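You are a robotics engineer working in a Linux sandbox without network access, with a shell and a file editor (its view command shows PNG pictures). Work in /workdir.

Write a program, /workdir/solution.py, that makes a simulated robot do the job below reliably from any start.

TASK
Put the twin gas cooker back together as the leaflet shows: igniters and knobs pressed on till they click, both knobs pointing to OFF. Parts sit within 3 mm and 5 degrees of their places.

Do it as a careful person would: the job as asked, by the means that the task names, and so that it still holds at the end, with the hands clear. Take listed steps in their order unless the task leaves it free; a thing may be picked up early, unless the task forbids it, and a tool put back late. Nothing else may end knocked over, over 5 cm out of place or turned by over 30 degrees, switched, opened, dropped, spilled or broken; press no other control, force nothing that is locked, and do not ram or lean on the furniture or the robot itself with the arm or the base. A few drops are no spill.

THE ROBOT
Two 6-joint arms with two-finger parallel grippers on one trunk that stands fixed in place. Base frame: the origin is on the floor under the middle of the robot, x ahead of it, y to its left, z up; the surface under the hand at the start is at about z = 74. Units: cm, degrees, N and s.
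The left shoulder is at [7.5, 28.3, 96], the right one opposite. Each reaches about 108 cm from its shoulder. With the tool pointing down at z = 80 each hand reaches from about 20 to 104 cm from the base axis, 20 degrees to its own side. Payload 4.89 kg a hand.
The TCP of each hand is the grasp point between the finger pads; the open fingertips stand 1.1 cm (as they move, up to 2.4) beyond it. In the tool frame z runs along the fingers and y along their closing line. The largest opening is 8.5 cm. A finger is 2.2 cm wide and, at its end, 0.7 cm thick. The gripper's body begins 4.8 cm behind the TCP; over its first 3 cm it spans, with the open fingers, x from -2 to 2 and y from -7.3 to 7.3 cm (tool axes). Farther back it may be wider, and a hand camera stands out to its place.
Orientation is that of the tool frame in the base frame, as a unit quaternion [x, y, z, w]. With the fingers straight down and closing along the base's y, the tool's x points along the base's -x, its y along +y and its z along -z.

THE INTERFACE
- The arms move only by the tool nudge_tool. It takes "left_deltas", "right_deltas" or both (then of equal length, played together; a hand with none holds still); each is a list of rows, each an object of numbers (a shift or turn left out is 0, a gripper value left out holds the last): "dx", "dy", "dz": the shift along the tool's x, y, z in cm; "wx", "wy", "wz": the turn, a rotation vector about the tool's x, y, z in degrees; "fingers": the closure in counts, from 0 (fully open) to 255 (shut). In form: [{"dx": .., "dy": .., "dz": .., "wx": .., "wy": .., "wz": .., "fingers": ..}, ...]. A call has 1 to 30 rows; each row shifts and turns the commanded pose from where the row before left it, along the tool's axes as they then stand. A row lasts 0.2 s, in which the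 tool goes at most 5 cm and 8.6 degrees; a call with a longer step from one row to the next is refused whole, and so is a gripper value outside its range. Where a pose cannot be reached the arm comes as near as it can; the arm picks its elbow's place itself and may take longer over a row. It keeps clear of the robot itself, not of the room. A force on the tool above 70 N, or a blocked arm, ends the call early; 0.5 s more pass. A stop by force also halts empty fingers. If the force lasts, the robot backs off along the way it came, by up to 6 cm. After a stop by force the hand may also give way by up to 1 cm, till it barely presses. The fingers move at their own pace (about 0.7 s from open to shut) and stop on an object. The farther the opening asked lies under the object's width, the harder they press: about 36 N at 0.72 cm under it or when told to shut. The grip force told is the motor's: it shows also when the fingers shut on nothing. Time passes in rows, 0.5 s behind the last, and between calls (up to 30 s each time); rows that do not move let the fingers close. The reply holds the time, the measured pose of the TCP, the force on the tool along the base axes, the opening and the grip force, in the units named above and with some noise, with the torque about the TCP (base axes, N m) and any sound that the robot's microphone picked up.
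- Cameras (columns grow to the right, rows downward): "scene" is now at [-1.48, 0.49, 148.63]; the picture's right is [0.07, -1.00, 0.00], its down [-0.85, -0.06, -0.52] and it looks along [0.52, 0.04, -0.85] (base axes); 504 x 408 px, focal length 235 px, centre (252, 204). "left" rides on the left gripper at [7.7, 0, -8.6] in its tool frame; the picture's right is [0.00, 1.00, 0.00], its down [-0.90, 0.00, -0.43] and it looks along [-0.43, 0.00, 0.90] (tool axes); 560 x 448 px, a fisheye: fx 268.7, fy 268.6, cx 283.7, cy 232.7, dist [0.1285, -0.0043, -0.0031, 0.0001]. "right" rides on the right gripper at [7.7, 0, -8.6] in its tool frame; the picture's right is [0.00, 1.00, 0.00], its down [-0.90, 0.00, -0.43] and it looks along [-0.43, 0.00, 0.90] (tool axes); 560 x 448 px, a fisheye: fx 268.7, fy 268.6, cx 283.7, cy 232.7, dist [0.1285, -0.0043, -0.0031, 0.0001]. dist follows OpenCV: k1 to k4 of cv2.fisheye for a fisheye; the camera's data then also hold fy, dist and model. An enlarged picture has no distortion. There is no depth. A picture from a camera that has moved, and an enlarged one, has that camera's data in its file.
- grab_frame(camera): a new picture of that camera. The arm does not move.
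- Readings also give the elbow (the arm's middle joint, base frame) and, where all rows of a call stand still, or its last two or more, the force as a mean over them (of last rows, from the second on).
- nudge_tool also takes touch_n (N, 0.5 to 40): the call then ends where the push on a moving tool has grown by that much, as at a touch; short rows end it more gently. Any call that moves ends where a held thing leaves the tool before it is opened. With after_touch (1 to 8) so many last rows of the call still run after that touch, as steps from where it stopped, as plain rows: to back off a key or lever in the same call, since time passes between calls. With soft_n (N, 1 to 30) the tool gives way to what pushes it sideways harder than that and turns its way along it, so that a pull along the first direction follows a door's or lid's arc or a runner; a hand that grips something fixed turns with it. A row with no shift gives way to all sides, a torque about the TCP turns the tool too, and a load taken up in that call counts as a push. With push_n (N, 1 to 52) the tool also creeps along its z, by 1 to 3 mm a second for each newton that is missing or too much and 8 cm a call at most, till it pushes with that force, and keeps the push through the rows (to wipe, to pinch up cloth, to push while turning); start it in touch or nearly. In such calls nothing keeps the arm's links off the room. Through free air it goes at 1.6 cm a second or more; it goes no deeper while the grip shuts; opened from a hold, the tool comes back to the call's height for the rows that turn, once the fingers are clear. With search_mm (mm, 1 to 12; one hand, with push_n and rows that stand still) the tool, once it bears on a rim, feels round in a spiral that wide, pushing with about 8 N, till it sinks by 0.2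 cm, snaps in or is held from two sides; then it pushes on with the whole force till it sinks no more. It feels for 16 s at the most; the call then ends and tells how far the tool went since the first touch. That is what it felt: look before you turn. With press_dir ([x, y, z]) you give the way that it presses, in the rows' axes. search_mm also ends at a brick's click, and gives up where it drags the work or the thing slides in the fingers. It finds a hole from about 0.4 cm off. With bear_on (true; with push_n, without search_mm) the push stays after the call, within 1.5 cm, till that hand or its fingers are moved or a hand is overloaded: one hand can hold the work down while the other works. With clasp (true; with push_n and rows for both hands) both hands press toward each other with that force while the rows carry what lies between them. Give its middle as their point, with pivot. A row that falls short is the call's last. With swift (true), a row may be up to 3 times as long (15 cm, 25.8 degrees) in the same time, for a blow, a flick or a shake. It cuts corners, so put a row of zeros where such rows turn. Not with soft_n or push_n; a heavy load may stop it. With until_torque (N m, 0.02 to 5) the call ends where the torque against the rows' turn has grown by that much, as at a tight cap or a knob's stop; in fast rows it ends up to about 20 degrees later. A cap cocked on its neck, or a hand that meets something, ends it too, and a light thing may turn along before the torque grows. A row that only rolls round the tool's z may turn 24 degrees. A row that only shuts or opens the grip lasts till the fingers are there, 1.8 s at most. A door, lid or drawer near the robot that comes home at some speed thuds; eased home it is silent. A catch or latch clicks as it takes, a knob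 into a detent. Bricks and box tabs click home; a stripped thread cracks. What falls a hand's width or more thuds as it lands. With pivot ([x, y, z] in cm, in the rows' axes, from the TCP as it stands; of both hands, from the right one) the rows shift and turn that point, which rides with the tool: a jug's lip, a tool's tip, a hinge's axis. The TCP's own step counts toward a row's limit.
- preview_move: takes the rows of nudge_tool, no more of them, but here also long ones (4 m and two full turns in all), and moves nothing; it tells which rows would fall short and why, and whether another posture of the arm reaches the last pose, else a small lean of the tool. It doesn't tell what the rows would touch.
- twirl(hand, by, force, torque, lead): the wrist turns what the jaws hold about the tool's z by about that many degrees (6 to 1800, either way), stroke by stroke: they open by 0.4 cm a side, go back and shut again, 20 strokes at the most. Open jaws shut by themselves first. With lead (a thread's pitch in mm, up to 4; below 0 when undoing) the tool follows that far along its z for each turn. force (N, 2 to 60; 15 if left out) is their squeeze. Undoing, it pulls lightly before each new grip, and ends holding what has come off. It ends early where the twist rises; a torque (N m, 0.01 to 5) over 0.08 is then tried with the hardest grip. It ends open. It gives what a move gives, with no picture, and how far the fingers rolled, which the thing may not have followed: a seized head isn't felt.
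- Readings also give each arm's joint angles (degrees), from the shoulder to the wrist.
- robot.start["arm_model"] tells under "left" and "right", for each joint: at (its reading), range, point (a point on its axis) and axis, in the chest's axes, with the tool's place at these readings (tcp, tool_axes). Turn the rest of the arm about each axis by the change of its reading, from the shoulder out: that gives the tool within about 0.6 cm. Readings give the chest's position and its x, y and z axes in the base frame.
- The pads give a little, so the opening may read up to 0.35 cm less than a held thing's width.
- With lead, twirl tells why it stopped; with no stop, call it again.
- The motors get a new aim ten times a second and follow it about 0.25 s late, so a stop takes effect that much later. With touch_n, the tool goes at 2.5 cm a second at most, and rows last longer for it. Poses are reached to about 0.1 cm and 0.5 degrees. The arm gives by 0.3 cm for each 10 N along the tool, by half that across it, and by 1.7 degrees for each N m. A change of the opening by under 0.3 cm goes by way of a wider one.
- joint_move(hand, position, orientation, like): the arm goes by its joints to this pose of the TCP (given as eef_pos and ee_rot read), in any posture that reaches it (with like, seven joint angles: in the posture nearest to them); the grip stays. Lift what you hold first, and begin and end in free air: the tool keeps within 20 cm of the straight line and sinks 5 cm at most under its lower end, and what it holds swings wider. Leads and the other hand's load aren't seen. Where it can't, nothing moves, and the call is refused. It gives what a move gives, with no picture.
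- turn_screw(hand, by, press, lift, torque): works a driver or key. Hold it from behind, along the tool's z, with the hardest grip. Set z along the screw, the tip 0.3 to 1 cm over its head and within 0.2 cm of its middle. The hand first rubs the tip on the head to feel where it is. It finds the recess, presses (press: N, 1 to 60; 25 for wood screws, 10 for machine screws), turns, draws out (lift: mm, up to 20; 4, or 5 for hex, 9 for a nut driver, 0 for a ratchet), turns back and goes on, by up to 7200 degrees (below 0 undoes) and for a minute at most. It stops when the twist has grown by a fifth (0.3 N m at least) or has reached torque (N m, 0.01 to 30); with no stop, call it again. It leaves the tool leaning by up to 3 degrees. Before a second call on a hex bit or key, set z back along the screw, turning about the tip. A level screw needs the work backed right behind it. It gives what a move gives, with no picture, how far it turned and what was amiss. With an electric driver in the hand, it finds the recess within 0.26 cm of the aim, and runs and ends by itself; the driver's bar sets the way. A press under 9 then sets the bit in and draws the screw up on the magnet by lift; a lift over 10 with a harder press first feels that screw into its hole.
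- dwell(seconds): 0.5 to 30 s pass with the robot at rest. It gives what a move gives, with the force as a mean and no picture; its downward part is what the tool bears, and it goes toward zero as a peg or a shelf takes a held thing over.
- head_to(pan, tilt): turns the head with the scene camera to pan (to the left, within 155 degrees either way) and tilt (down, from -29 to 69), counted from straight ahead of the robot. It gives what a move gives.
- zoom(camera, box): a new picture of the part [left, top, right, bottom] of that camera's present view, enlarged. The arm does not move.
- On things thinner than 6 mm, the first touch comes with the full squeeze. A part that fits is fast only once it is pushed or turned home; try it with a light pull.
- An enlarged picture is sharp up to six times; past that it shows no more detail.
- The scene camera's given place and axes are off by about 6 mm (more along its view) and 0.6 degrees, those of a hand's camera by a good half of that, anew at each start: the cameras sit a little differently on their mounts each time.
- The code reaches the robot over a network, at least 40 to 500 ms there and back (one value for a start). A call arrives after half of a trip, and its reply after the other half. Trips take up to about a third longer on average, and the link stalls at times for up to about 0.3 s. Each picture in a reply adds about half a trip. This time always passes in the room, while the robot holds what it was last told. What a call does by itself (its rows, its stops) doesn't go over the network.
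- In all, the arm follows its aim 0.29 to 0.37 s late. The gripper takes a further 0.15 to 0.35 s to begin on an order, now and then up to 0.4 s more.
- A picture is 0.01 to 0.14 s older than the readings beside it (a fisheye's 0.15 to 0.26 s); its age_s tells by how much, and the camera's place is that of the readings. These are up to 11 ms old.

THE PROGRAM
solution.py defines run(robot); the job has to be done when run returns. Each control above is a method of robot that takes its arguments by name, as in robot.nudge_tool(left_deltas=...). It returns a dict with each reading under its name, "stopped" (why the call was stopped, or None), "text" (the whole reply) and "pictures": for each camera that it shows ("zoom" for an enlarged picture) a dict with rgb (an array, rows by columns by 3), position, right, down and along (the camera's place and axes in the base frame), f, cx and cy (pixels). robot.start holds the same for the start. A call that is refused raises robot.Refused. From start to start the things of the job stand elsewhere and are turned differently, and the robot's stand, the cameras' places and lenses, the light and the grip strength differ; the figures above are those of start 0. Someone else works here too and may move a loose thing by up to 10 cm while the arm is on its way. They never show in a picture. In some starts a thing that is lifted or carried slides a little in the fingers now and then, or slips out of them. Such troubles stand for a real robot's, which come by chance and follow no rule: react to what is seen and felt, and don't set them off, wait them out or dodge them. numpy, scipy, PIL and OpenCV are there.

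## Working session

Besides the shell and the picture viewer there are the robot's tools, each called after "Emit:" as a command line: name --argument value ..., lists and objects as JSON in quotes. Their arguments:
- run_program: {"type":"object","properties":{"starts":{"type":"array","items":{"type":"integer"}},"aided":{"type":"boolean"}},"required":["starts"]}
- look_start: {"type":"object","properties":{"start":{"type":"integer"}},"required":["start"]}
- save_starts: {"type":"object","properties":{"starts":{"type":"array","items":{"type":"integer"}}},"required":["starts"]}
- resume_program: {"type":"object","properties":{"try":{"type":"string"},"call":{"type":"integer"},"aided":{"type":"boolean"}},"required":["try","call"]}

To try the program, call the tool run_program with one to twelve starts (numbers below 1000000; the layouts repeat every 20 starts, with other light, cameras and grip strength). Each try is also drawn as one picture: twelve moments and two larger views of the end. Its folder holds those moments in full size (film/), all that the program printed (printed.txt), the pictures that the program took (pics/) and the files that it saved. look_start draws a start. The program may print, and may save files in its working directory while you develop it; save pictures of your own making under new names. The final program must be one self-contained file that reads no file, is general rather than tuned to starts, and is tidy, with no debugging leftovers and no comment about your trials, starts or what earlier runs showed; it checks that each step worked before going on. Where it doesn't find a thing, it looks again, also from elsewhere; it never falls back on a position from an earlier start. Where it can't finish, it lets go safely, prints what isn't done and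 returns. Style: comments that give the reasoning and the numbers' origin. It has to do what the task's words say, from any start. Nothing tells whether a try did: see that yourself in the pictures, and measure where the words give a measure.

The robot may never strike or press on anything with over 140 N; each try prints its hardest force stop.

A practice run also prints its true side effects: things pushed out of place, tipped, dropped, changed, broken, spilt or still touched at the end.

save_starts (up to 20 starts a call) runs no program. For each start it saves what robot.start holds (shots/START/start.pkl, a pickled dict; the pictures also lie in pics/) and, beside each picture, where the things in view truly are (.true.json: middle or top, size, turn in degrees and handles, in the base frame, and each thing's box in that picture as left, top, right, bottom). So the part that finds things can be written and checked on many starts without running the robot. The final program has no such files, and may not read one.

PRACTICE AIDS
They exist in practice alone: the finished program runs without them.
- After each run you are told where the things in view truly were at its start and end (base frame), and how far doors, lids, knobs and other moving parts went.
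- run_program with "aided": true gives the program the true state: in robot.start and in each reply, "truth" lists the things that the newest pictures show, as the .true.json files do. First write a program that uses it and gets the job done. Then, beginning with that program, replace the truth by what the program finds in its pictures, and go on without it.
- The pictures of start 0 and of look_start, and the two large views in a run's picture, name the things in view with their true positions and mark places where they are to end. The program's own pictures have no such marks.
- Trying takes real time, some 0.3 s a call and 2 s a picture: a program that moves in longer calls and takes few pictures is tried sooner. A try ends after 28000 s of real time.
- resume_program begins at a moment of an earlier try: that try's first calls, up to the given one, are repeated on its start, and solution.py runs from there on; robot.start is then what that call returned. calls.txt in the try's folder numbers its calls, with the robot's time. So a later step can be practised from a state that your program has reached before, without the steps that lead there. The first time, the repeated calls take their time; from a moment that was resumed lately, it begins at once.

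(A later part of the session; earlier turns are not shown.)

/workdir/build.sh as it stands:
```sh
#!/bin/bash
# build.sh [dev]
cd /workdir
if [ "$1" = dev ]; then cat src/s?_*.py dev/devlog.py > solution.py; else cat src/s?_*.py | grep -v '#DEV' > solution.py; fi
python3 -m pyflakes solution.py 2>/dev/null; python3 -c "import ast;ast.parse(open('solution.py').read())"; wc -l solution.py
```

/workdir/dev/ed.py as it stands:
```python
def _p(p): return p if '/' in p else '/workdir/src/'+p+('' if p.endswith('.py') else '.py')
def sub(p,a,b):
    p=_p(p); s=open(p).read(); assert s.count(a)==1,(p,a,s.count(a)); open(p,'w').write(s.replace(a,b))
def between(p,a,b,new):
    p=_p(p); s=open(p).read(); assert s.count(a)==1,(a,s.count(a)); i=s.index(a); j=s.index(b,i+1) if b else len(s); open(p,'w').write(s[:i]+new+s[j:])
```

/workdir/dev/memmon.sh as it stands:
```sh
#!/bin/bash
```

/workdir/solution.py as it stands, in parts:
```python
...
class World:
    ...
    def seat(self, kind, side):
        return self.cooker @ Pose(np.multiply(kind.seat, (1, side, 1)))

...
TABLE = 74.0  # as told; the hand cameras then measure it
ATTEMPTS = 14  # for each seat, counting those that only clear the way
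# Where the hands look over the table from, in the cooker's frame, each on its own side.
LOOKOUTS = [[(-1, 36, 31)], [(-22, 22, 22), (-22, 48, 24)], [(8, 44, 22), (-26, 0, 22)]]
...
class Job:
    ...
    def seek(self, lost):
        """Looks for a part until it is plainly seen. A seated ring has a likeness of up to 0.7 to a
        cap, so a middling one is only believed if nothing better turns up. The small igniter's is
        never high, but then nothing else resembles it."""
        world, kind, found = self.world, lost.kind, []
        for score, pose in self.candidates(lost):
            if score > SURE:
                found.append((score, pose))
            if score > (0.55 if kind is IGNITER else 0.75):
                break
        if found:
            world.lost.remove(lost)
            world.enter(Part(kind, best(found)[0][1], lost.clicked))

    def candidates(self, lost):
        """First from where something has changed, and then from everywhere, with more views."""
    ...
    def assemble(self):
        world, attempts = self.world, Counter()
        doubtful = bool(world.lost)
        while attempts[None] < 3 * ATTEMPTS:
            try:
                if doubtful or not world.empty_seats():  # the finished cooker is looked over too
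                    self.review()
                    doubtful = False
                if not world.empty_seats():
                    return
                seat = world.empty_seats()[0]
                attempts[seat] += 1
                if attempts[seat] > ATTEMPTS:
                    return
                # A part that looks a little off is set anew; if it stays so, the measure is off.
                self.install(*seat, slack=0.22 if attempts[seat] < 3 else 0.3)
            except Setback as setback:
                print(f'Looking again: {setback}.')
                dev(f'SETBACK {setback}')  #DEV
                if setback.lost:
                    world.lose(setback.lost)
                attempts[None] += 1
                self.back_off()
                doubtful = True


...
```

Emit:
run_program --starts '[841,843,847,854,852,857,860,868]' --aided true

```text
start 841: the program ran to its end; ended at 1195 s after 494 calls; force stops 0; side effects: none; picture: runs/040_start841/film.png
truly, at the start (base frame, cm): cooker body middle [50.7, 11.4, 77.2], turned -93.0 degrees; burner base middle [36.2, 37.2, 75.2], turned 73.0 degrees; flame ring middle [48.6, 38.3, 74.8], turned -153.0 degrees; burner cap middle [63.2, 38.8, 74.6], turned 123.0 degrees; wind guard middle [38.4, 56.4, 76.6], turned -47.0 degrees; crepe pan middle [58.4, 52.9, 75.2], turned -84.0 degrees; burner base middle [63.9, -17.7, 75.2], turned -116.0 degrees; flame ring middle [54.6, -18.3, 74.8], turned 100.0 degrees; burner cap middle [45.4, -12.8, 74.6], turned 43.0 degrees; wind guard middle [66.0, -31.4, 76.6], turned -8.0 degrees; crepe pan middle [38.7, -36.8, 75.2], turned 5.0 degrees; spark igniter middle [38.3, -19.2, 75.5], turned 58.0 degrees; gas knob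 middle [31.8, -6.0, 75.3], turned -1.0 degrees; spark igniter middle [30.9, 23.4, 75.5], turned 27.0 degrees; gas knob middle [32.6, 3.8, 75.3], turned 10.0 degrees; leaflet middle [77.9, 10.0, 87.3], turned -90.0 degrees
truly, at the end (base frame, cm): cooker body middle [50.7, 11.4, 77.2], turned -93.0 degrees; wind guard middle [53.1, 20.2, 81.6], turned -109.0 degrees; crepe pan middle [53.2, 20.2, 84.7], turned -119.0 degrees; wind guard middle [52.3, 2.3, 81.6], turned 38.0 degrees; crepe pan middle [52.4, 2.3, 84.7], turned 76.0 degrees; gas knob middle [41.0, 2.9, 80.5], turned -93.0 degrees; gas knob middle [41.9, 20.8, 80.5], turned -93.0 degrees; bottle plate middle [42.5, -84.0, 75.7], turned -94.0 degrees
grip [23.6, 23.7]
DROP spark igniter row 7
Looking again: the spark igniter slipped out of the fingers.
sighted spark igniter 0.35 [ 71.  -29.7  75.5] err [ 24.48 -25.62  -4.19] tilt 40.7/96 z [78.6, 80.7]
inspected spark igniter 0.11 n=3 [ 71.5 -31.4  80.1] err [ 24.99 -27.32   0.43] tilt 23.6/96 z [78.6, 80.7]
sighted spark igniter 0.29 [46.  -4.8 79.5] err [-0.46 -0.65 -0.16] tilt 98.6/96 z [78.6, 80.7]
inspected spark igniter 0.63 n=3 [46.5 -4.1 79.6] err [-0.01 -0.01 -0.09] tilt 97.2/96 z [78.6, 80.7]
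RESTAND spark igniter left tilt 97->0 tool 52->45 to [ 46. -21.  74.]
DROP spark igniter row 7
Looking again: the spark igniter slipped out of the fingers.
sighted spark igniter 0.43 [83.8 32.3 75.4] err [38.01 14.04 -5.11] tilt 64.2/0 z [79.0, 82.1]
sighted spark igniter 0.39 [46.1 19.1 79.2] err [ 0.29  0.75 -1.26] tilt 94.3/0 z [79.0, 82.1]
inspected spark igniter 0.72 n=3 [45.8 18.3 80.5] err [ 0.05  0.01 -0.01] tilt 0.9/0 z [79.0, 82.1]
Looking again: the flame ring is not where it was seen.
sighted flame ring 0.79 [42.8 41.2 74.8] err [-0.04 -0.09  0.04] tilt 0.0/0 z [74.0, 75.7]
inspected flame ring 0.96 n=3 [42.8 41.3 74.8] err [-0.04 -0.04  0.04] tilt 0.0/0 z [74.0, 75.7]
DROP gas knob row 15
Looking again: the gas knob slipped out of the fingers.
sighted gas knob 0.85 [40.5 18.2 80.1] err [ 0.06 -0.05 -0.21] tilt 0.0/0 yaw -1 z [79.0, 81.6]
inspected gas knob 0.90 n=3 [40.4 18.3 80.3] err [ 0.02 -0.02  0.03] tilt 0.5/0 yaw 1 z [79.0, 81.6]
The cooker is together.

start 843: the program ran to its end; ended at 1225 s after 541 calls; force stops 0; side effects: none; picture: runs/040_start843/film.png
truly, at the start (base frame, cm): cooker body middle [60.0, 7.6, 77.2], turned -89.0 degrees; burner base middle [41.6, 18.2, 75.2], turned -22.0 degrees; flame ring middle [40.5, 29.1, 74.8], turned 173.0 degrees; burner cap middle [64.8, 32.8, 74.6], turned -43.0 degrees; wind guard middle [48.0, 43.0, 76.6], turned -89.0 degrees; crepe pan middle [69.1, 49.2, 75.2], turned -157.0 degrees; burner base middle [39.9, -4.0, 75.2], turned 91.0 degrees; flame ring middle [61.7, -22.5, 74.8], turned -135.0 degrees; burner cap middle [52.2, -19.4, 74.6], turned -161.0 degrees; wind guard middle [77.7, -38.4, 76.6], turned -27.0 degrees; crepe pan middle [50.2, -40.3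, 75.2], turned 93.0 degrees; spark igniter middle [50.3, 31.2, 75.5], turned -141.0 degrees; gas knob middle [41.9, 10.8, 75.3], turned -52.0 degrees; spark igniter middle [45.8, 32.5, 75.5], turned 89.0 degrees; gas knob middle [43.1, -21.0, 75.3], turned -168.0 degrees; leaflet middle [87.1, 4.0, 87.3], turned -87.0 degrees
truly, at the end (base frame, cm): cooker body middle [60.0, 7.6, 77.2], turned -89.0 degrees; wind guard middle [61.8, 16.7, 81.6], turned -119.0 degrees; crepe pan middle [61.7, 16.5, 84.7], turned 174.0 degrees; wind guard middle [62.1, -1.3, 81.6], turned 5.0 degrees; crepe pan middle [62.1, -1.2, 84.7], turned 155.0 degrees; gas knob middle [50.5, 16.5, 80.5], turned -89.0 degrees; gas knob middle [50.9, -1.5, 80.5], turned -90.0 degrees
grip [20.7, 20.7]
DROP spark igniter row 12
Looking again: the spark igniter slipped out of the fingers.
sighted spark igniter 0.49 [60.3  7.6 80.5] err [ 0.06 -0.01  0.01] tilt 0.6/0 z [79.0, 82.1]
inspected spark igniter 0.73 n=3 [60.2  7.6 80.5] err [ 0.03 -0.02  0.01] tilt 0.9/0 z [79.0, 82.1]
DROP spark igniter row 10
Looking again: the spark igniter slipped out of the fingers.
sighted spark igniter 0.46 [59.6 15.1 80.5] err [ 0.03 -0.02  0.03] tilt 0.9/0 z [79.0, 82.1]
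inspected spark igniter 0.72 n=3 [59.7 15.1 80.5] err [ 0.05 -0.03 -0.02] tilt 0.6/0 z [79.0, 82.1]
DROP spark igniter row 7
Looking again: the spark igniter slipped out of the fingers.
sighted spark igniter 0.31 [60.2 14.3 79.7] err [ 0.2  -0.81  0.  ] tilt 105.4/96 z [78.6, 80.7]
inspected spark igniter 0.70 n=3 [60.  15.1 79.7] err [ 0.03 -0.04 -0.02] tilt 97.0/96 z [78.6, 80.7]
RESTAND spark igniter left tilt 97->90 tool 8->0 to [57. 34. 75.]
Looking again: the spark igniter has been moved but is not upright yet.
sighted spark igniter 0.48 [57.4 35.3 75. ] err [ 0.21 -0.11  0.34] tilt 92.9/96 z [73.6, 75.7]
inspected spark igniter 0.74 n=3 [57.2 35.4 74.7] err [-0.01 -0.01 -0.04] tilt 94.8/96 z [73.6, 75.7]
RESTAND spark igniter left tilt 95->90 tool 7->0 to [57. 50. 75.]
Looking again: the spark igniter has been moved but is not upright yet.
sighted spark igniter 0.47 [56.  51.3 75. ] err [-0.02 -0.09  0.28] tilt 89.5/96 z [73.6, 75.7]
inspected spark igniter 0.67 n=3 [56.  51.3 74.6] err [ 0.01 -0.05 -0.07] tilt 97.6/96 z [73.6, 75.7]
RESTAND spark igniter left tilt 98->0 tool 53->45 to [73. 34. 74.]
The cooker is together.

start 847: the program ran to its end; ended at 6825 s after 2089 calls; force stops 0; side effects: none; picture: runs/040_start847/film.png
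truly, at the start (base frame, cm): cooker body middle [47.2, 9.9, 77.2], turned -90.0 degrees; burner base middle [43.8, 33.1, 75.2], turned 4.0 degrees; flame ring middle [27.6, 34.3, 74.8], turned -24.0 degrees; burner cap middle [52.8, 33.6, 74.6], turned 103.0 degrees; wind guard middle [35.5, 50.9, 76.6], turned -68.0 degrees; crepe pan middle [56.7, 52.1, 75.2], turned 12.0 degrees; burner base middle [56.0, -14.5, 75.2], turned -63.0 degrees; flame ring middle [26.3, -16.5, 74.8], turned 157.0 degrees; burner cap middle [37.3, -17.8, 74.6], turned -74.0 degrees; wind guard middle [57.6, -29.9, 76.6], turned 25.0 degrees; crepe pan middle [36.5, -34.2, 75.2], turned 174.0 degrees; spark igniter middle [44.7, 39.5, 75.5], turned -24.0 degrees; gas knob middle [30.0, 10.5, 75.3], turned -96.0 degrees; spark igniter middle [30.4, 19.8, 75.5], turned 135.0 degrees; gas knob middle [27.6, -9.6, 75.3], turned -5.0 degrees; leaflet middle [72.0, 12.7, 87.3], turned -90.0 degrees
truly, at the end (base frame, cm): cooker body middle [47.2, 9.9, 77.2], turned -90.0 degrees; burner base middle [49.2, 18.9, 80.2], turned -116.0 degrees; flame ring middle [49.2, 18.9, 81.6], turned -74.0 degrees; burner cap middle [49.2, 18.9, 82.5], turned -2.0 degrees; wind guard middle [49.2, 18.9, 81.6], turned -145.0 degrees; crepe pan middle [56.7, 52.1, 75.2], turned 12.0 degrees; burner base middle [49.2, 0.9, 80.2], turned -77.0 degrees; flame ring middle [49.2, 0.9, 81.6], turned -172.0 degrees; burner cap middle [49.3, 0.9, 82.5], turned -65.0 degrees; wind guard middle [49.3, 1.0, 81.6], turned 44.0 degrees; crepe pan middle [46.8, -20.6, 75.2], turned -165.0 degrees; spark igniter middle [49.2, 14.6, 80.6], turned -86.0 degrees; gas knob middle [30.0, 10.5, 75.3], turned -96.0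 degrees; gas knob middle [27.6, -9.6, 75.3], turned -5.0 degrees; water pan middle [52.0, -84.5, 78.2], turned -87.0 degrees; bottle plate middle [37.5, -84.0, 75.7], turned -94.0 degrees
hted crepe pan 0.59 [ 69.  -15.7  90.6] err [22.22  4.94 15.4 ] tilt 49.6/180 z [74.0, 76.5]
inspected crepe pan 0.11 n=3 [ 70.  -16.1  93.7] err [23.22  4.51 18.46] tilt 52.5/180 z [74.0, 76.5]
sighted crepe pan 0.52 [62.7 -0.4 93.5] err [15.95 20.16 18.25] tilt 52.7/180 z [74.0, 76.5]
inspected crepe pan 0.17 n=3 [64.1  2.  84. ] err [17.26 22.62  8.84] tilt 57.5/180 z [74.0, 76.5]
sighted crepe pan 0.41 [ 71.4 -11.2  94.1] err [24.6   9.44 18.87] tilt 63.7/180 z [74.0, 76.5]
inspected crepe pan 0.02 n=3 [ 69.4 -12.6  87.6] err [22.57  7.96 12.39] tilt 58.5/180 z [74.0, 76.5]
sighted crepe pan 0.37 [45.1 11.7 90.9] err [-1.71 32.27 15.73] tilt 53.5/180 z [74.0, 76.5]
inspected crepe pan 0.19 n=3 [43.8 11.6 90.3] err [-2.98 32.19 15.06] tilt 63.7/180 z [74.0, 76.5]
sighted crepe pan 0.26 [ 79.7 -16.1  80. ] err [32.87  4.51  4.81] tilt 38.4/180 z [74.0, 76.5]
inspected crepe pan 0.19 n=3 [ 81.3 -15.2  81.6] err [34.48  5.44  6.41] tilt 60.1/180 z [74.0, 76.5]
sighted crepe pan 0.31 [46.4 12.6 90. ] err [-0.38 33.17 14.78] tilt 47.5/180 z [74.0, 76.5]
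inspected crepe pan 0.14 n=3 [46.4 14.8 86.9] err [-0.39 35.44 11.66] tilt 19.5/180 z [74.0, 76.5]
sighted crepe pan 0.25 [38.  15.2 90.7] err [-8.75 35.84 15.49] tilt 51.8/180 z [74.0, 76.5]
inspected crepe pan 0.12 n=3 [37.  15.3 89.9] err [-9.77 35.85 14.7 ] tilt 61.0/180 z [74.0, 76.5]
sighted crepe pan 0.28 [51.2 17.6 90.5] err [ -5.51 -34.51  15.28] tilt 61.4/0 z [74.0, 76.5]
inspected crepe pan 0.27 n=3 [48.8 19.4 84.7] err [ -7.93 -32.67   9.52] tilt 0.0/0 z [74.0, 76.5]
sighted crepe pan 0.28 [66.2 39.6 93.5] err [  9.45 -12.52  18.33] tilt 42.6/0 z [74.0, 76.5]
inspected crepe pan 0.08 n=3 [68.  41.7 93.4] err [ 11.29 -10.37  18.22] tilt 37.2/0 z [74.0, 76.5]
sighted crepe pan 0.28 [67.1 41.7 92.2] err [ 10.42 -10.43  16.98] tilt 46.4/0 z [74.0, 76.5]
inspected crepe pan 0.08 n=3 [65.2 40.4 94.1] err [  8.47 -11.65  18.95] tilt 41.7/0 z [74.0, 76.5]
sighted crepe pan 0.42 [54.9 51.2 77.7] err [-1.81 -0.9   2.46] tilt 6.8/0 z [74.0, 76.5]
inspected crepe pan 0.40 n=3 [55.1 51.4 77. ] err [-1.56 -0.71  1.83] tilt 7.6/0 z [74.0, 76.5]
sighted crepe pan 0.41 [55.6 53.3 77.4] err [-1.05  1.19  2.15] tilt 1.8/0 z [74.0, 76.5]
inspected crepe pan 0.37 n=3 [55.2 51.6 77.2] err [-1.49 -0.5   2.03] tilt 9.6/0 z [74.0, 76.5]
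STILL LOST [('crepe pan', {(46.8, -20.6, 75.2, 180), (56.7, 52.1, 75.2, 0)})]
Stopping: dev stop.
Not done: the right crepe pan, the left crepe pan, the right gas knob, the left gas knob.

start 854: the program ran to its end; ended at 10669 s after 2758 calls; force stops 0; side effects: none; picture: runs/040_start854/film.png
truly, at the start (base frame, cm): cooker body middle [47.7, 4.7, 77.2], turned -90.0 degrees; burner base middle [22.4, 9.4, 75.2], turned 9.0 degrees; flame ring middle [27.5, 27.7, 74.8], turned 68.0 degrees; burner cap middle [42.5, 31.0, 74.6], turned 41.0 degrees; wind guard middle [29.1, 47.9, 76.6], turned 155.0 degrees; crepe pan middle [53.0, 46.7, 75.2], turned -4.0 degrees; burner base middle [55.2, -25.8, 75.2], turned 143.0 degrees; flame ring middle [34.9, -23.4, 74.8], turned 145.0 degrees; burner cap middle [45.7, -26.6, 74.6], turned -158.0 degrees; wind guard middle [54.8, -43.6, 76.6], turned -49.0 degrees; crepe pan middle [28.8, -40.2, 75.2], turned -108.0 degrees; spark igniter middle [25.6, -0.3, 75.5], turned 161.0 degrees; gas knob middle [25.6, 19.5, 75.3], turned -94.0 degrees; spark igniter middle [33.8, -16.6, 75.5], turned -18.0 degrees; gas knob middle [30.3, 7.9, 75.3], turned -78.0 degrees; leaflet middle [72.8, 6.2, 87.3], turned -89.0 degrees
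truly, at the end (base frame, cm): cooker body middle [47.7, 4.7, 77.2], turned -90.0 degrees; burner base middle [31.3, 8.1, 76.7], turned -22.0 degrees; flame ring middle [27.5, 27.7, 74.8], turned 68.0 degrees; burner cap middle [42.5, 31.0, 74.6], turned 41.0 degrees; wind guard middle [29.1, 47.9, 76.6], turned 155.0 degrees; crepe pan middle [53.0, 46.7, 75.2], turned -4.0 degrees; burner base middle [49.7, -4.3, 80.2], turned -172.0 degrees; flame ring middle [34.9, -23.4, 74.8], turned 145.0 degrees; burner cap middle [45.7, -26.6, 74.6], turned -158.0 degrees; wind guard middle [54.8, -43.6, 76.6], turned -49.0 degrees; crepe pan middle [28.8, -40.2, 75.2], turned -108.0 degrees; spark igniter middle [49.7, 9.4, 80.6], turned -170.0 degrees; gas knob middle [25.6, 19.5, 75.3], turned -94.0 degrees; spark igniter middle [49.7, 0.0, 80.6], turned 57.0 degrees; gas knob middle [29.8, 6.3, 75.3], turned -85.0 degrees
ted burner base 0.33 [ 33.3 -33.3  78.6] err [-16.36 -29.01  -1.6 ] tilt 93.0/0 z [79.0, 81.4]
inspected burner base 0.19 n=3 [ 31.4 -35.6  78.1] err [-18.26 -31.32  -2.05] tilt 97.9/0 z [79.0, 81.4]
sighted burner base 0.47 [58.6 42.7 78.5] err [27.26 34.6   1.81] tilt 98.7/50 z [74.0, 79.3]
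inspected burner base 0.25 n=3 [57.7 43.6 78. ] err [26.44 35.46  1.29] tilt 67.4/50 z [74.0, 79.3]
sighted burner base 0.38 [67.5 28.8 76.8] err [17.81 33.14 -3.39] tilt 64.8/0 z [79.0, 81.4]
inspected burner base 0.32 n=3 [66.  26.8 86.3] err [16.26 31.05  6.06] tilt 85.9/0 z [79.0, 81.4]
sighted burner base 0.52 [75.6 29.  76.7] err [25.92 33.26 -3.5 ] tilt 90.1/0 z [79.0, 81.4]
inspected burner base 0.12 n=2 [74.2 28.  76.4] err [24.5  32.31 -3.79] tilt 84.1/0 z [79.0, 81.4]
sighted burner base 0.49 [59.1 43.8 78.6] err [27.78 35.75  1.93] tilt 101.4/50 z [74.0, 79.3]
inspected burner base 0.24 n=3 [58.1 44.3 78.1] err [26.82 36.16  1.38] tilt 67.7/50 z [74.0, 79.3]
sighted burner base 0.42 [49.1 52.5 78.9] err [17.77 44.43  2.2 ] tilt 83.2/50 z [74.0, 79.3]
inspected burner base 0.16 n=3 [48.5 51.8 78.4] err [17.15 43.72  1.74] tilt 76.5/50 z [74.0, 79.3]
sighted burner base 0.40 [47.3 51.3 78.9] err [16.02 43.17  2.21] tilt 88.9/50 z [74.0, 79.3]
inspected burner base 0.15 n=3 [46.8 50.2 78.6] err [15.49 42.08  1.88] tilt 83.7/50 z [74.0, 79.3]
sighted gas knob 0.41 [29.9  5.9 75.9] err [ 0.14 -0.44  0.59] tilt 106.6/0 yaw -132 z [74.0, 76.6]
inspected gas knob 0.51 n=3 [29.7  6.3 75.3] err [-0.06  0.04 -0.02] tilt 0.0/0 yaw -3 z [74.0, 76.6]
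sighted gas knob 0.36 [31.2  8.7 75.6] err [1.41 2.39 0.34] tilt 149.2/0 yaw 175 z [74.0, 76.6]
inspected gas knob 0.25 n=3 [30.   6.9 76. ] err [0.18 0.58 0.7 ] tilt 129.7/0 yaw 162 z [74.0, 76.6]
sighted gas knob 0.46 [29.9  6.  75.9] err [ 0.05 -0.35  0.59] tilt 112.7/0 yaw -97 z [74.0, 76.6]
inspected gas knob 0.54 n=3 [29.7  6.3 75.3] err [-0.06  0.05 -0.02] tilt 0.0/0 yaw -1 z [74.0, 76.6]
sighted gas knob 0.37 [31.6  7.6 75.1] err [ 1.78  1.32 -0.24] tilt 160.1/0 yaw -5 z [74.0, 76.6]
inspected gas knob 0.39 n=3 [29.7  6.3 75.3] err [-0.08  0.03 -0.02] tilt 0.0/0 yaw -1 z [74.0, 76.6]
STILL LOST [('burner base', {(49.7, -4.3, 80.2, 0), (31.3, 8.1, 76.7, 50)})]
Stopping: dev stop.
Not done: the left burner base, the right flame ring, the left flame ring, the right burner cap, the left burner cap, the right wind guard, the left wind guard, the right crepe pan, the left crepe pan, the right gas knob, the left gas knob.

start 852: the program ran to its end; ended at 1676 s after 672 calls; force stops 0; side effects: none; picture: runs/040_start852/film.png
truly, at the start (base frame, cm): cooker body middle [52.6, 11.6, 77.2], turned -93.0 degrees; burner base middle [45.1, 38.5, 75.2], turned -83.0 degrees; flame ring middle [32.5, 39.3, 74.8], turned 169.0 degrees; burner cap middle [57.4, 36.4, 74.6], turned -71.0 degrees; wind guard middle [40.9, 55.1, 76.6], turned 91.0 degrees; crepe pan middle [65.0, 51.0, 75.2], turned -178.0 degrees; burner base middle [42.1, -11.4, 75.2], turned 175.0 degrees; flame ring middle [62.4, -15.2, 74.8], turned -53.0 degrees; burner cap middle [45.7, -24.0, 74.6], turned -104.0 degrees; wind guard middle [59.8, -30.7, 76.6], turned -169.0 degrees; crepe pan middle [40.9, -39.2, 75.2], turned 101.0 degrees; spark igniter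 middle [29.6, 4.1, 75.5], turned 59.0 degrees; gas knob middle [38.0, -18.9, 75.3], turned 16.0 degrees; spark igniter middle [33.5, -6.5, 75.5], turned 76.0 degrees; gas knob middle [35.2, 28.7, 75.3], turned -180.0 degrees; leaflet middle [77.9, 10.0, 87.3], turned -90.0 degrees
truly, at the end (base frame, cm): cooker body middle [52.6, 11.6, 77.2], turned -93.0 degrees; wind guard middle [55.2, 20.4, 81.6], turned 44.0 degrees; crepe pan middle [55.2, 20.3, 84.7], turned 164.0 degrees; wind guard middle [54.1, 2.4, 81.6], turned -142.0 degrees; crepe pan middle [54.0, 2.5, 84.7], turned 170.0 degrees; gas knob middle [42.8, 3.1, 80.5], turned -93.0 degrees; gas knob middle [43.8, 21.1, 80.5], turned -93.0 degrees; bottle plate middle [42.5, -84.0, 75.7], turned -94.0 degrees
grip [20.9, 20.9]
DROP spark igniter row 4
Looking again: the spark igniter slipped out of the fingers.
sighted spark igniter 0.55 [35.1 11.3 75. ] err [0.06 0.02 0.3 ] tilt 90.2/96 z [73.6, 75.7]
inspected spark igniter 0.71 n=3 [35.  11.3 74.7] err [ 0.01 -0.01  0.01] tilt 96.1/96 z [73.6, 75.7]
RESTAND spark igniter right tilt 96->90 tool 30->0 to [ 54. -18.  75.]
Looking again: the spark igniter has been moved but is not upright yet.
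sighted spark igniter 0.48 [ 54.  -17.   75.2] err [ 0.34 -0.75  0.54] tilt 100.0/97 z [73.4, 75.9]
inspected spark igniter 0.73 n=3 [ 53.8 -16.3  74.6] err [ 0.05  0.03 -0.1 ] tilt 99.5/97 z [73.4, 75.9]
RESTAND spark igniter right tilt 100->22 tool 30->48 to [ 70. -18.  74.]
Looking again: the spark igniter has been moved but is not upright yet.
sighted spark igniter 0.64 [ 70.1 -17.8  75.5] err [ 0.04 -0.01  0.04] tilt 0.0/0 z [74.0, 77.1]
inspected spark igniter 0.80 n=3 [ 70.1 -17.8  75.5] err [ 0.03 -0.01  0.04] tilt 0.0/0 z [74.0, 77.1]
DROP burner base row 6
Looking again: the burner base slipped out of the fingers.
sighted burner base 0.65 [50.3 -1.7 80.4] err [-0.17  0.03 -0.39] tilt 174.7/0 z [79.6, 82.1]
inspected burner base 0.83 n=3 [50.5 -1.7 80.8] err [-0.    0.02 -0.01] tilt 0.0/0 z [79.6, 82.1]
stop ['move', 'lift'] stopped in row 5 (right hand): the held thing left the tool; the commanded pose is now the
Looking again: the flame ring slipped out of the fingers.
sighted flame ring 0.90 [ 62.2 -15.2  74.9] err [-0.11 -0.08  0.07] tilt 180.0/0 z [74.0, 75.7]
inspected flame ring 0.97 n=3 [ 62.3 -15.1  74.8] err [0.03 0.02 0.04] tilt 0.0/0 z [74.0, 75.7]
DROP gas knob row 6
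Looking again: the gas knob slipped out of the fingers.
sighted gas knob 0.58 [ 40.1 -16.7  75.4] err [-0.23 -0.11 -0.19] tilt 6.2/97 yaw -167 z [73.8, 77.5]
inspected gas knob 0.67 n=3 [ 40.4 -16.5  75.6] err [0.05 0.07 0.04] tilt 97.9/97 yaw 2 z [73.8, 77.5]
sighted gas knob 0.67 [ 40.1 -16.3  75.2] err [-0.22  0.31 -0.41] tilt 180.0/97 yaw -96 z [73.8, 77.5]
inspected gas knob 0.81 n=3 [ 40.3 -16.6  75.6] err [ 0.04  0.04 -0.01] tilt 96.8/97 yaw -178 z [73.8, 77.5]
RESTAND gas knob left tilt 97->22 tool 27->48 to [ 48. -20.  75.]
Looking again: the gas knob has been moved but is not upright yet.
sighted gas knob 0.60 [ 48.5 -20.1  75.3] err [0.4  0.14 0.02] tilt 134.3/0 yaw -17 z [74.0, 76.6]
inspected gas knob 0.93 n=3 [ 48.1 -20.2  75.3] err [-0.01  0.05 -0.01] tilt 0.0/0 yaw 1 z [74.0, 76.6]
The cooker is together.

start 857: the program ran to its end; ended at 1145 s after 507 calls; force stops 0; side effects: none; picture: runs/040_start857/film.png
truly, at the start (base frame, cm): cooker body middle [57.5, 5.0, 77.2], turned -90.0 degrees; burner base middle [45.6, 37.2, 75.2], turned -15.0 degrees; flame ring middle [67.3, 28.1, 74.8], turned -131.0 degrees; burner cap middle [39.0, 21.9, 74.6], turned 89.0 degrees; wind guard middle [41.3, 49.3, 76.6], turned -179.0 degrees; crepe pan middle [64.4, 45.2, 75.2], turned 95.0 degrees; burner base middle [61.1, -20.7, 75.2], turned -75.0 degrees; flame ring middle [73.6, -20.9, 74.8], turned -94.0 degrees; burner cap middle [44.7, -22.8, 74.6], turned -179.0 degrees; wind guard middle [61.1, -35.8, 76.6], turned -79.0 degrees; crepe pan middle [42.2, -39.4, 75.2], turned 175.0 degrees; spark igniter middle [37.6, -10.3, 75.5], turned -19.0 degrees; gas knob middle [40.1, 15.1, 75.3], turned -180.0 degrees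; spark igniter middle [39.0, 1.9, 75.5], turned 40.0 degrees; gas knob middle [52.4, -19.5, 75.3], turned -180.0 degrees; leaflet middle [82.9, 5.0, 87.3], turned -90.0 degrees
truly, at the end (base frame, cm): cooker body middle [57.5, 5.0, 77.2], turned -90.0 degrees; wind guard middle [59.5, 14.0, 81.6], turned 136.0 degrees; crepe pan middle [59.5, 14.0, 84.7], turned 64.0 degrees; wind guard middle [59.6, -4.0, 81.6], turned -48.0 degrees; crepe pan middle [59.6, -4.0, 84.7], turned -124.0 degrees; gas knob middle [48.2, 14.0, 80.5], turned -90.0 degrees; gas knob middle [48.2, -4.0, 80.5], turned -90.0 degrees
grip [29.9, 30.2]
DROP spark igniter row 5
Looking again: the spark igniter slipped out of the fingers.
sighted spark igniter 0.70 [43.5 -7.3 75.5] err [-0.08  0.01  0.04] tilt 0.0/0 z [74.0, 77.1]
inspected spark igniter 0.73 n=3 [43.6 -7.2 75.5] err [0.   0.07 0.04] tilt 0.0/0 z [74.0, 77.1]
RESTAND spark igniter left tilt 0->0 tool 25->25 to [60. 29. 74.]
DROP burner cap row 5
Looking again: the burner cap slipped out of the fingers.
LEFT gas knob
sighted burner cap 0.39 [ 51.6 -17.2  76.3] err [-0.71  1.15  1.74] tilt 83.0/180 z [74.0, 75.2]
inspected burner cap 0.96 n=3 [ 52.3 -18.3  74.6] err [-0.03  0.03  0.04] tilt 177.8/180 z [74.0, 75.2]
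sighted gas knob 0.77 [ 53.1 -26.9  75.3] err [-0.03  0.01 -0.01] tilt 0.0/0 yaw 3 z [74.0, 76.6]
inspected gas knob 0.91 n=3 [ 53.1 -26.9  75.3] err [-0.03 -0.01 -0.01] tilt 0.0/0 yaw 2 z [74.0, 76.6]
RESTAND burner cap right tilt 178->87 tool 43->48 to [ 76. -38.  77.]
Looking again: the burner cap has been moved but is not upright yet.
sighted burner cap 0.92 [ 76.7 -38.7  76.8] err [-0.12  0.07  0.07] tilt 91.1/90 z [72.9, 80.5]
inspected burner cap 0.89 n=3 [ 76.8 -38.7  76.7] err [-0.    0.05  0.02] tilt 91.0/90 z [72.9, 80.5]
RESTAND burner cap right tilt 91->47 tool 6->48 to [ 72. -23.  76.]
Looking again: the burner cap has been moved but is not upright yet.
sighted burner cap 0.94 [ 72.9 -22.5  74.6] err [ 0.07 -0.01 -0.03] tilt 0.0/0 z [74.0, 75.1]
inspected burner cap 0.98 n=3 [ 72.8 -22.5  74.7] err [ 0.01 -0.04  0.11] tilt 0.5/0 z [74.0, 75.1]
The cooker is together.

start 860: the program ran to its end; ended at 1280 s after 568 calls; force stops 0; side effects: none; picture: runs/040_start860/film.png
truly, at the start (base frame, cm): cooker body middle [52.4, 5.9, 77.2], turned -90.0 degrees; burner base middle [34.0, 34.0, 75.2], turned 103.0 degrees; flame ring middle [53.2, 32.3, 74.8], turned 103.0 degrees; burner cap middle [66.2, 31.9, 74.6], turned -9.0 degrees; wind guard middle [35.4, 50.5, 76.6], turned -36.0 degrees; crepe pan middle [57.0, 52.4, 75.2], turned 66.0 degrees; burner base middle [56.2, -25.1, 75.2], turned 50.0 degrees; flame ring middle [45.3, -24.6, 74.8], turned -98.0 degrees; burner cap middle [32.1, -18.7, 74.6], turned 158.0 degrees; wind guard middle [60.1, -40.3, 76.6], turned 100.0 degrees; crepe pan middle [34.5, -40.4, 75.2], turned 26.0 degrees; spark igniter middle [32.2, 23.8, 75.5], turned 89.0 degrees; gas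 knob middle [41.1, 29.4, 75.3], turned 97.0 degrees; spark igniter middle [45.3, -14.4, 75.5], turned -93.0 degrees; gas knob middle [31.3, -4.4, 75.3], turned -77.0 degrees; leaflet middle [77.8, 5.6, 87.3], turned -90.0 degrees
truly, at the end (base frame, cm): cooker body middle [52.4, 5.9, 77.2], turned -90.0 degrees; wind guard middle [54.3, 15.0, 81.6], turned -109.0 degrees; crepe pan middle [54.2, 14.9, 84.7], turned -13.0 degrees; wind guard middle [54.4, -3.2, 81.6], turned 134.0 degrees; crepe pan middle [54.3, -3.2, 84.7], turned 58.0 degrees; gas knob middle [43.1, 14.9, 80.5], turned -90.0 degrees; gas knob middle [43.1, -3.1, 80.5], turned -90.0 degrees
grip [17.6, 26.3]
DROP spark igniter row 5
Looking again: the spark igniter slipped out of the fingers.
sighted spark igniter 0.41 [37.6 19.9 74.5] err [ 0.92  0.24 -0.18] tilt 90.3/96 z [73.6, 75.7]
inspected spark igniter 0.65 n=3 [36.7 19.7 74.6] err [ 0.01  0.03 -0.05] tilt 100.0/96 z [73.6, 75.7]
RESTAND spark igniter left tilt 100->47 tool 6->48 to [42. 40. 75.]
Looking again: the spark igniter has been moved but is not upright yet.
sighted spark igniter 0.37 [39.1 40.7 74.6] err [-0.66  1.28 -0.15] tilt 88.9/97 z [73.4, 75.9]
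inspected spark igniter 0.74 n=3 [39.8 39.4 74.7] err [ 0.01  0.04 -0.01] tilt 98.8/97 z [73.4, 75.9]
RESTAND spark igniter left tilt 99->90 tool 9->0 to [65. 40. 75.]
Looking again: the spark igniter has been moved but is not upright yet.
sighted spark igniter 0.49 [65.  41.7 74.6] err [ 0.14  0.32 -0.09] tilt 97.6/96 z [73.5, 75.9]
inspected spark igniter 0.74 n=3 [64.9 41.4 74.8] err [ 0.01 -0.03  0.06] tilt 100.3/96 z [73.5, 75.9]
RESTAND spark igniter left tilt 100->22 tool 30->48 to [73. 44. 74.]
Looking again: the spark igniter has been moved but is not upright yet.
sighted spark igniter 0.68 [73.4 44.1 75.5] err [ 0.02 -0.03  0.04] tilt 0.0/0 z [74.0, 77.1]
inspected spark igniter 0.85 n=3 [73.4 44.1 75.5] err [0.03 0.02 0.04] tilt 0.0/0 z [74.0, 77.1]
DROP flame ring row 3
Looking again: the flame ring slipped out of the fingers.
sighted flame ring 0.84 [ 47.2 -19.7  74.9] err [-0.01 -0.01  0.06] tilt 2.3/0 z [74.0, 75.7]
inspected flame ring 0.97 n=3 [ 47.3 -19.7  74.8] err [ 0.06 -0.    0.04] tilt 0.0/0 z [74.0, 75.7]
DROP crepe pan row 13
Looking again: the crepe pan slipped out of the fingers.
sighted crepe pan 0.35 [51.9 53.1 76.1] err [ 0.05 -3.06  0.89] tilt 7.8/0 z [74.0, 76.5]
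inspected crepe pan 0.98 n=3 [51.9 56.2 75.2] err [0.03 0.04 0.01] tilt 0.3/0 z [74.0, 76.5]
The cooker is together.

start 868: the program ran to its end; ended at 1207 s after 505 calls; force stops 0; side effects: none; picture: runs/040_start868/film.png
truly, at the start (base frame, cm): cooker body middle [51.8, 11.7, 77.2], turned -87.0 degrees; burner base middle [27.5, 39.3, 75.2], turned 81.0 degrees; flame ring middle [37.0, 36.8, 74.8], turned 179.0 degrees; burner cap middle [51.4, 36.0, 74.6], turned -64.0 degrees; wind guard middle [36.6, 59.9, 76.6], turned 109.0 degrees; crepe pan middle [57.7, 52.2, 75.2], turned -167.0 degrees; burner base middle [54.1, -13.2, 75.2], turned 155.0 degrees; flame ring middle [62.0, -16.6, 74.8], turned -104.0 degrees; burner cap middle [38.3, -12.5, 74.6], turned 146.0 degrees; wind guard middle [71.9, -36.1, 76.6], turned -48.0 degrees; crepe pan middle [42.3, -33.5, 75.2], turned 67.0 degrees; spark igniter middle [44.0, 37.1, 75.5], turned 42.0 degrees; gas knob middle [32.5, 10.3, 75.3], turned 100.0 degrees; spark igniter middle [45.1, -12.5, 75.5], turned 87.0 degrees; gas knob middle [32.0, 27.9, 75.3], turned -99.0 degrees; leaflet middle [77.1, 10.4, 87.3], turned -89.0 degrees
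truly, at the end (base frame, cm): cooker body middle [51.8, 11.7, 77.2], turned -87.0 degrees; wind guard middle [53.4, 20.8, 81.6], turned 53.0 degrees; crepe pan middle [53.4, 20.7, 84.7], turned 166.0 degrees; burner base middle [54.3, 2.8, 80.2], turned 171.0 degrees; wind guard middle [54.3, 2.9, 81.6], turned 28.0 degrees; crepe pan middle [54.4, 2.9, 84.7], turned 127.0 degrees; gas knob middle [43.0, 2.2, 80.5], turned -87.0 degrees; gas knob middle [42.0, 20.2, 80.5], turned -87.0 degrees; bottle plate middle [42.5, -84.0, 75.7], turned -94.0 degrees
grip [25.8, 25.7]
Looking again: the burner base is not where it was seen.
sighted burner base 0.79 [ 45.5 -12.9  75.2] err [-0.    0.05  0.  ] tilt 0.0/0 z [74.0, 76.4]
inspected burner base 0.96 n=3 [ 45.5 -12.9  75.2] err [0.01 0.05 0.  ] tilt 0.0/0 z [74.0, 76.4]
RESTAND burner base left tilt 0->0 tool 25->25 to [44. 43. 74.]
DROP wind guard row 19
stop ['move', 'travel'] stopped in row 15 (right hand): the held thing left the tool; the commanded pose is now th
Looking again: the wind guard slipped out of the fingers.
sighted wind guard 0.83 [ 53.8 -49.9  76.6] err [0.12 0.09 0.  ] tilt 0.0/0 z [74.0, 79.2]
inspected wind guard 0.89 n=3 [ 53.7 -50.   76.6] err [ 0.03 -0.01  0.  ] tilt 0.0/0 z [74.0, 79.2]
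DROP gas knob row 12
Looking again: the gas knob slipped out of the fingers.
sighted gas knob 0.72 [35.8  7.7 75.2] err [ 0.07 -0.13 -0.1 ] tilt 180.0/0 yaw -42 z [74.0, 76.6]
inspected gas knob 0.90 n=3 [35.7  7.8 75.4] err [0.01 0.04 0.09] tilt 0.6/0 yaw -1 z [74.0, 76.6]
The cooker is together.
```

```bash
pkill -f memmon.sh; cd /workdir/dev && python3 - <<'EOF'
from ed import *
sub('s6_job', "ATTEMPTS = 14  # for each seat, counting those that only clear the way\n",
    "ATTEMPTS = 14  # for each seat, counting those that only clear the way\n"
    "CLOSE_LOOKS = 16  # in one search; at some 40 s each, the whole table's would take hours\n")
sub('s6_job', "for score, pose in self.candidates(lost):", "for score, pose in islice(self.candidates(lost), CLOSE_LOOKS):")
sub('s6_job', "                attempts[seat] += 1\n",
    "                at_hand = any(part.kind is seat[0] for part in world.loose)\n"
    "                attempts[seat] += 1 if at_hand else 5  # the third search in vain is the last\n")
EOF
cd /workdir && ./build.sh && awk 'length>100' solution.py; grep -c -i "dev(\|DROPS\|truth\|open(" solution.py; cp solution.py dev/final_v9.py; diff dev/final_v7.py solution.py | grep -c '^[<>]'
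```

```text
1748 solution.py
0
21
```

Emit:
run_program --starts '[7005,7016]' --aided false

```text
start 7005: the program ran to its end; ended at 776 s after 363 calls; force stops 0; side effects: none; picture: runs/041_start7005/film.png
truly, at the start (base frame, cm): cooker body middle [62.5, -5.0, 77.2], turned -90.0 degrees; burner base middle [43.4, -4.9, 75.2], turned 128.0 degrees; flame ring middle [61.2, 18.2, 74.8], turned -108.0 degrees; burner cap middle [72.3, 22.8, 74.6], turned 91.0 degrees; wind guard middle [48.6, 34.6, 76.6], turned -95.0 degrees; crepe pan middle [76.5, 35.3, 75.2], turned 178.0 degrees; burner base middle [42.5, -30.1, 75.2], turned -45.0 degrees; flame ring middle [70.1, -31.8, 74.8], turned -167.0 degrees; burner cap middle [50.9, -28.7, 74.6], turned -95.0 degrees; wind guard middle [83.1, -48.0, 76.6], turned -78.0 degrees; crepe pan middle [49.7, -46.0, 75.2], turned -18.0 degrees; spark igniter middle [53.9, 23.2, 75.5], turned 92.0 degrees; gas knob middle [42.8, 6.6, 75.3], turned 11.0 degrees; spark igniter middle [44.1, 11.4, 75.5], turned 128.0 degrees; gas knob middle [62.9, -31.7, 75.3], turned -168.0 degrees; leaflet middle [87.9, -5.0, 87.3], turned -90.0 degrees
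truly, at the end (base frame, cm): cooker body middle [62.5, -5.0, 77.2], turned -90.0 degrees; wind guard middle [64.6, 4.1, 81.6], turned -125.0 degrees; crepe pan middle [64.5, 4.1, 84.7], turned 147.0 degrees; wind guard middle [64.6, -14.0, 81.6], turned -62.0 degrees; crepe pan middle [64.6, -14.0, 84.7], turned 26.0 degrees; gas knob middle [53.2, 4.0, 80.5], turned -90.0 degrees; gas knob middle [53.2, -14.0, 80.5], turned -90.0 degrees
Looking again: the burner base is not where it was seen.
The cooker is together.

start 7016: the program ran to its end; ended at 1563 s after 595 calls; force stops 0; side effects: none; picture: runs/041_start7016/film.png
truly, at the start (base frame, cm): cooker body middle [52.5, 0.0, 77.2], turned -90.0 degrees; burner base middle [42.4, 32.6, 75.2], turned -106.0 degrees; flame ring middle [52.3, 27.8, 74.8], turned -69.0 degrees; burner cap middle [67.9, 27.5, 74.6], turned 67.0 degrees; wind guard middle [41.0, 47.0, 76.6], turned -16.0 degrees; crepe pan middle [62.3, 44.9, 75.2], turned 48.0 degrees; burner base middle [34.0, -10.8, 75.2], turned -102.0 degrees; flame ring middle [58.6, -23.9, 74.8], turned 21.0 degrees; burner cap middle [35.3, -25.3, 74.6], turned -107.0 degrees; wind guard middle [63.2, -39.4, 76.6], turned -29.0 degrees; crepe pan middle [33.8, -45.7, 75.2], turned -124.0 degrees; spark igniter middle [47.4, -24.9, 75.5], turned 108.0 degrees; gas knob middle [31.7, 7.7, 75.3], turned 22.0 degrees; spark igniter middle [34.3, 14.8, 75.5], turned -50.0 degrees; gas knob middle [34.1, -1.0, 75.3], turned 103.0 degrees; leaflet middle [76.8, -0.9, 87.3], turned -90.0 degrees
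truly, at the end (base frame, cm): cooker body middle [52.5, 0.0, 77.2], turned -90.0 degrees; wind guard middle [54.5, 8.9, 81.6], turned -72.0 degrees; crepe pan middle [54.5, 9.0, 84.7], turned -10.0 degrees; wind guard middle [54.5, -9.0, 81.6], turned 3.0 degrees; crepe pan middle [54.5, -9.0, 84.7], turned -63.0 degrees; gas knob middle [43.2, 9.0, 80.5], turned -90.0 degrees; gas knob middle [43.2, -9.0, 80.5], turned -90.0 degrees
Looking again: the burner cap slipped out of the fingers.
Looking again: the crepe pan slipped out of the fingers.
The cooker is together.
```

```bash
cd /workdir && cmp solution.py dev/final_v9.py && echo same && python3 -c "import ast;ast.parse(open('solution.py').read());print('parses')"
```

```text
same
parses
```

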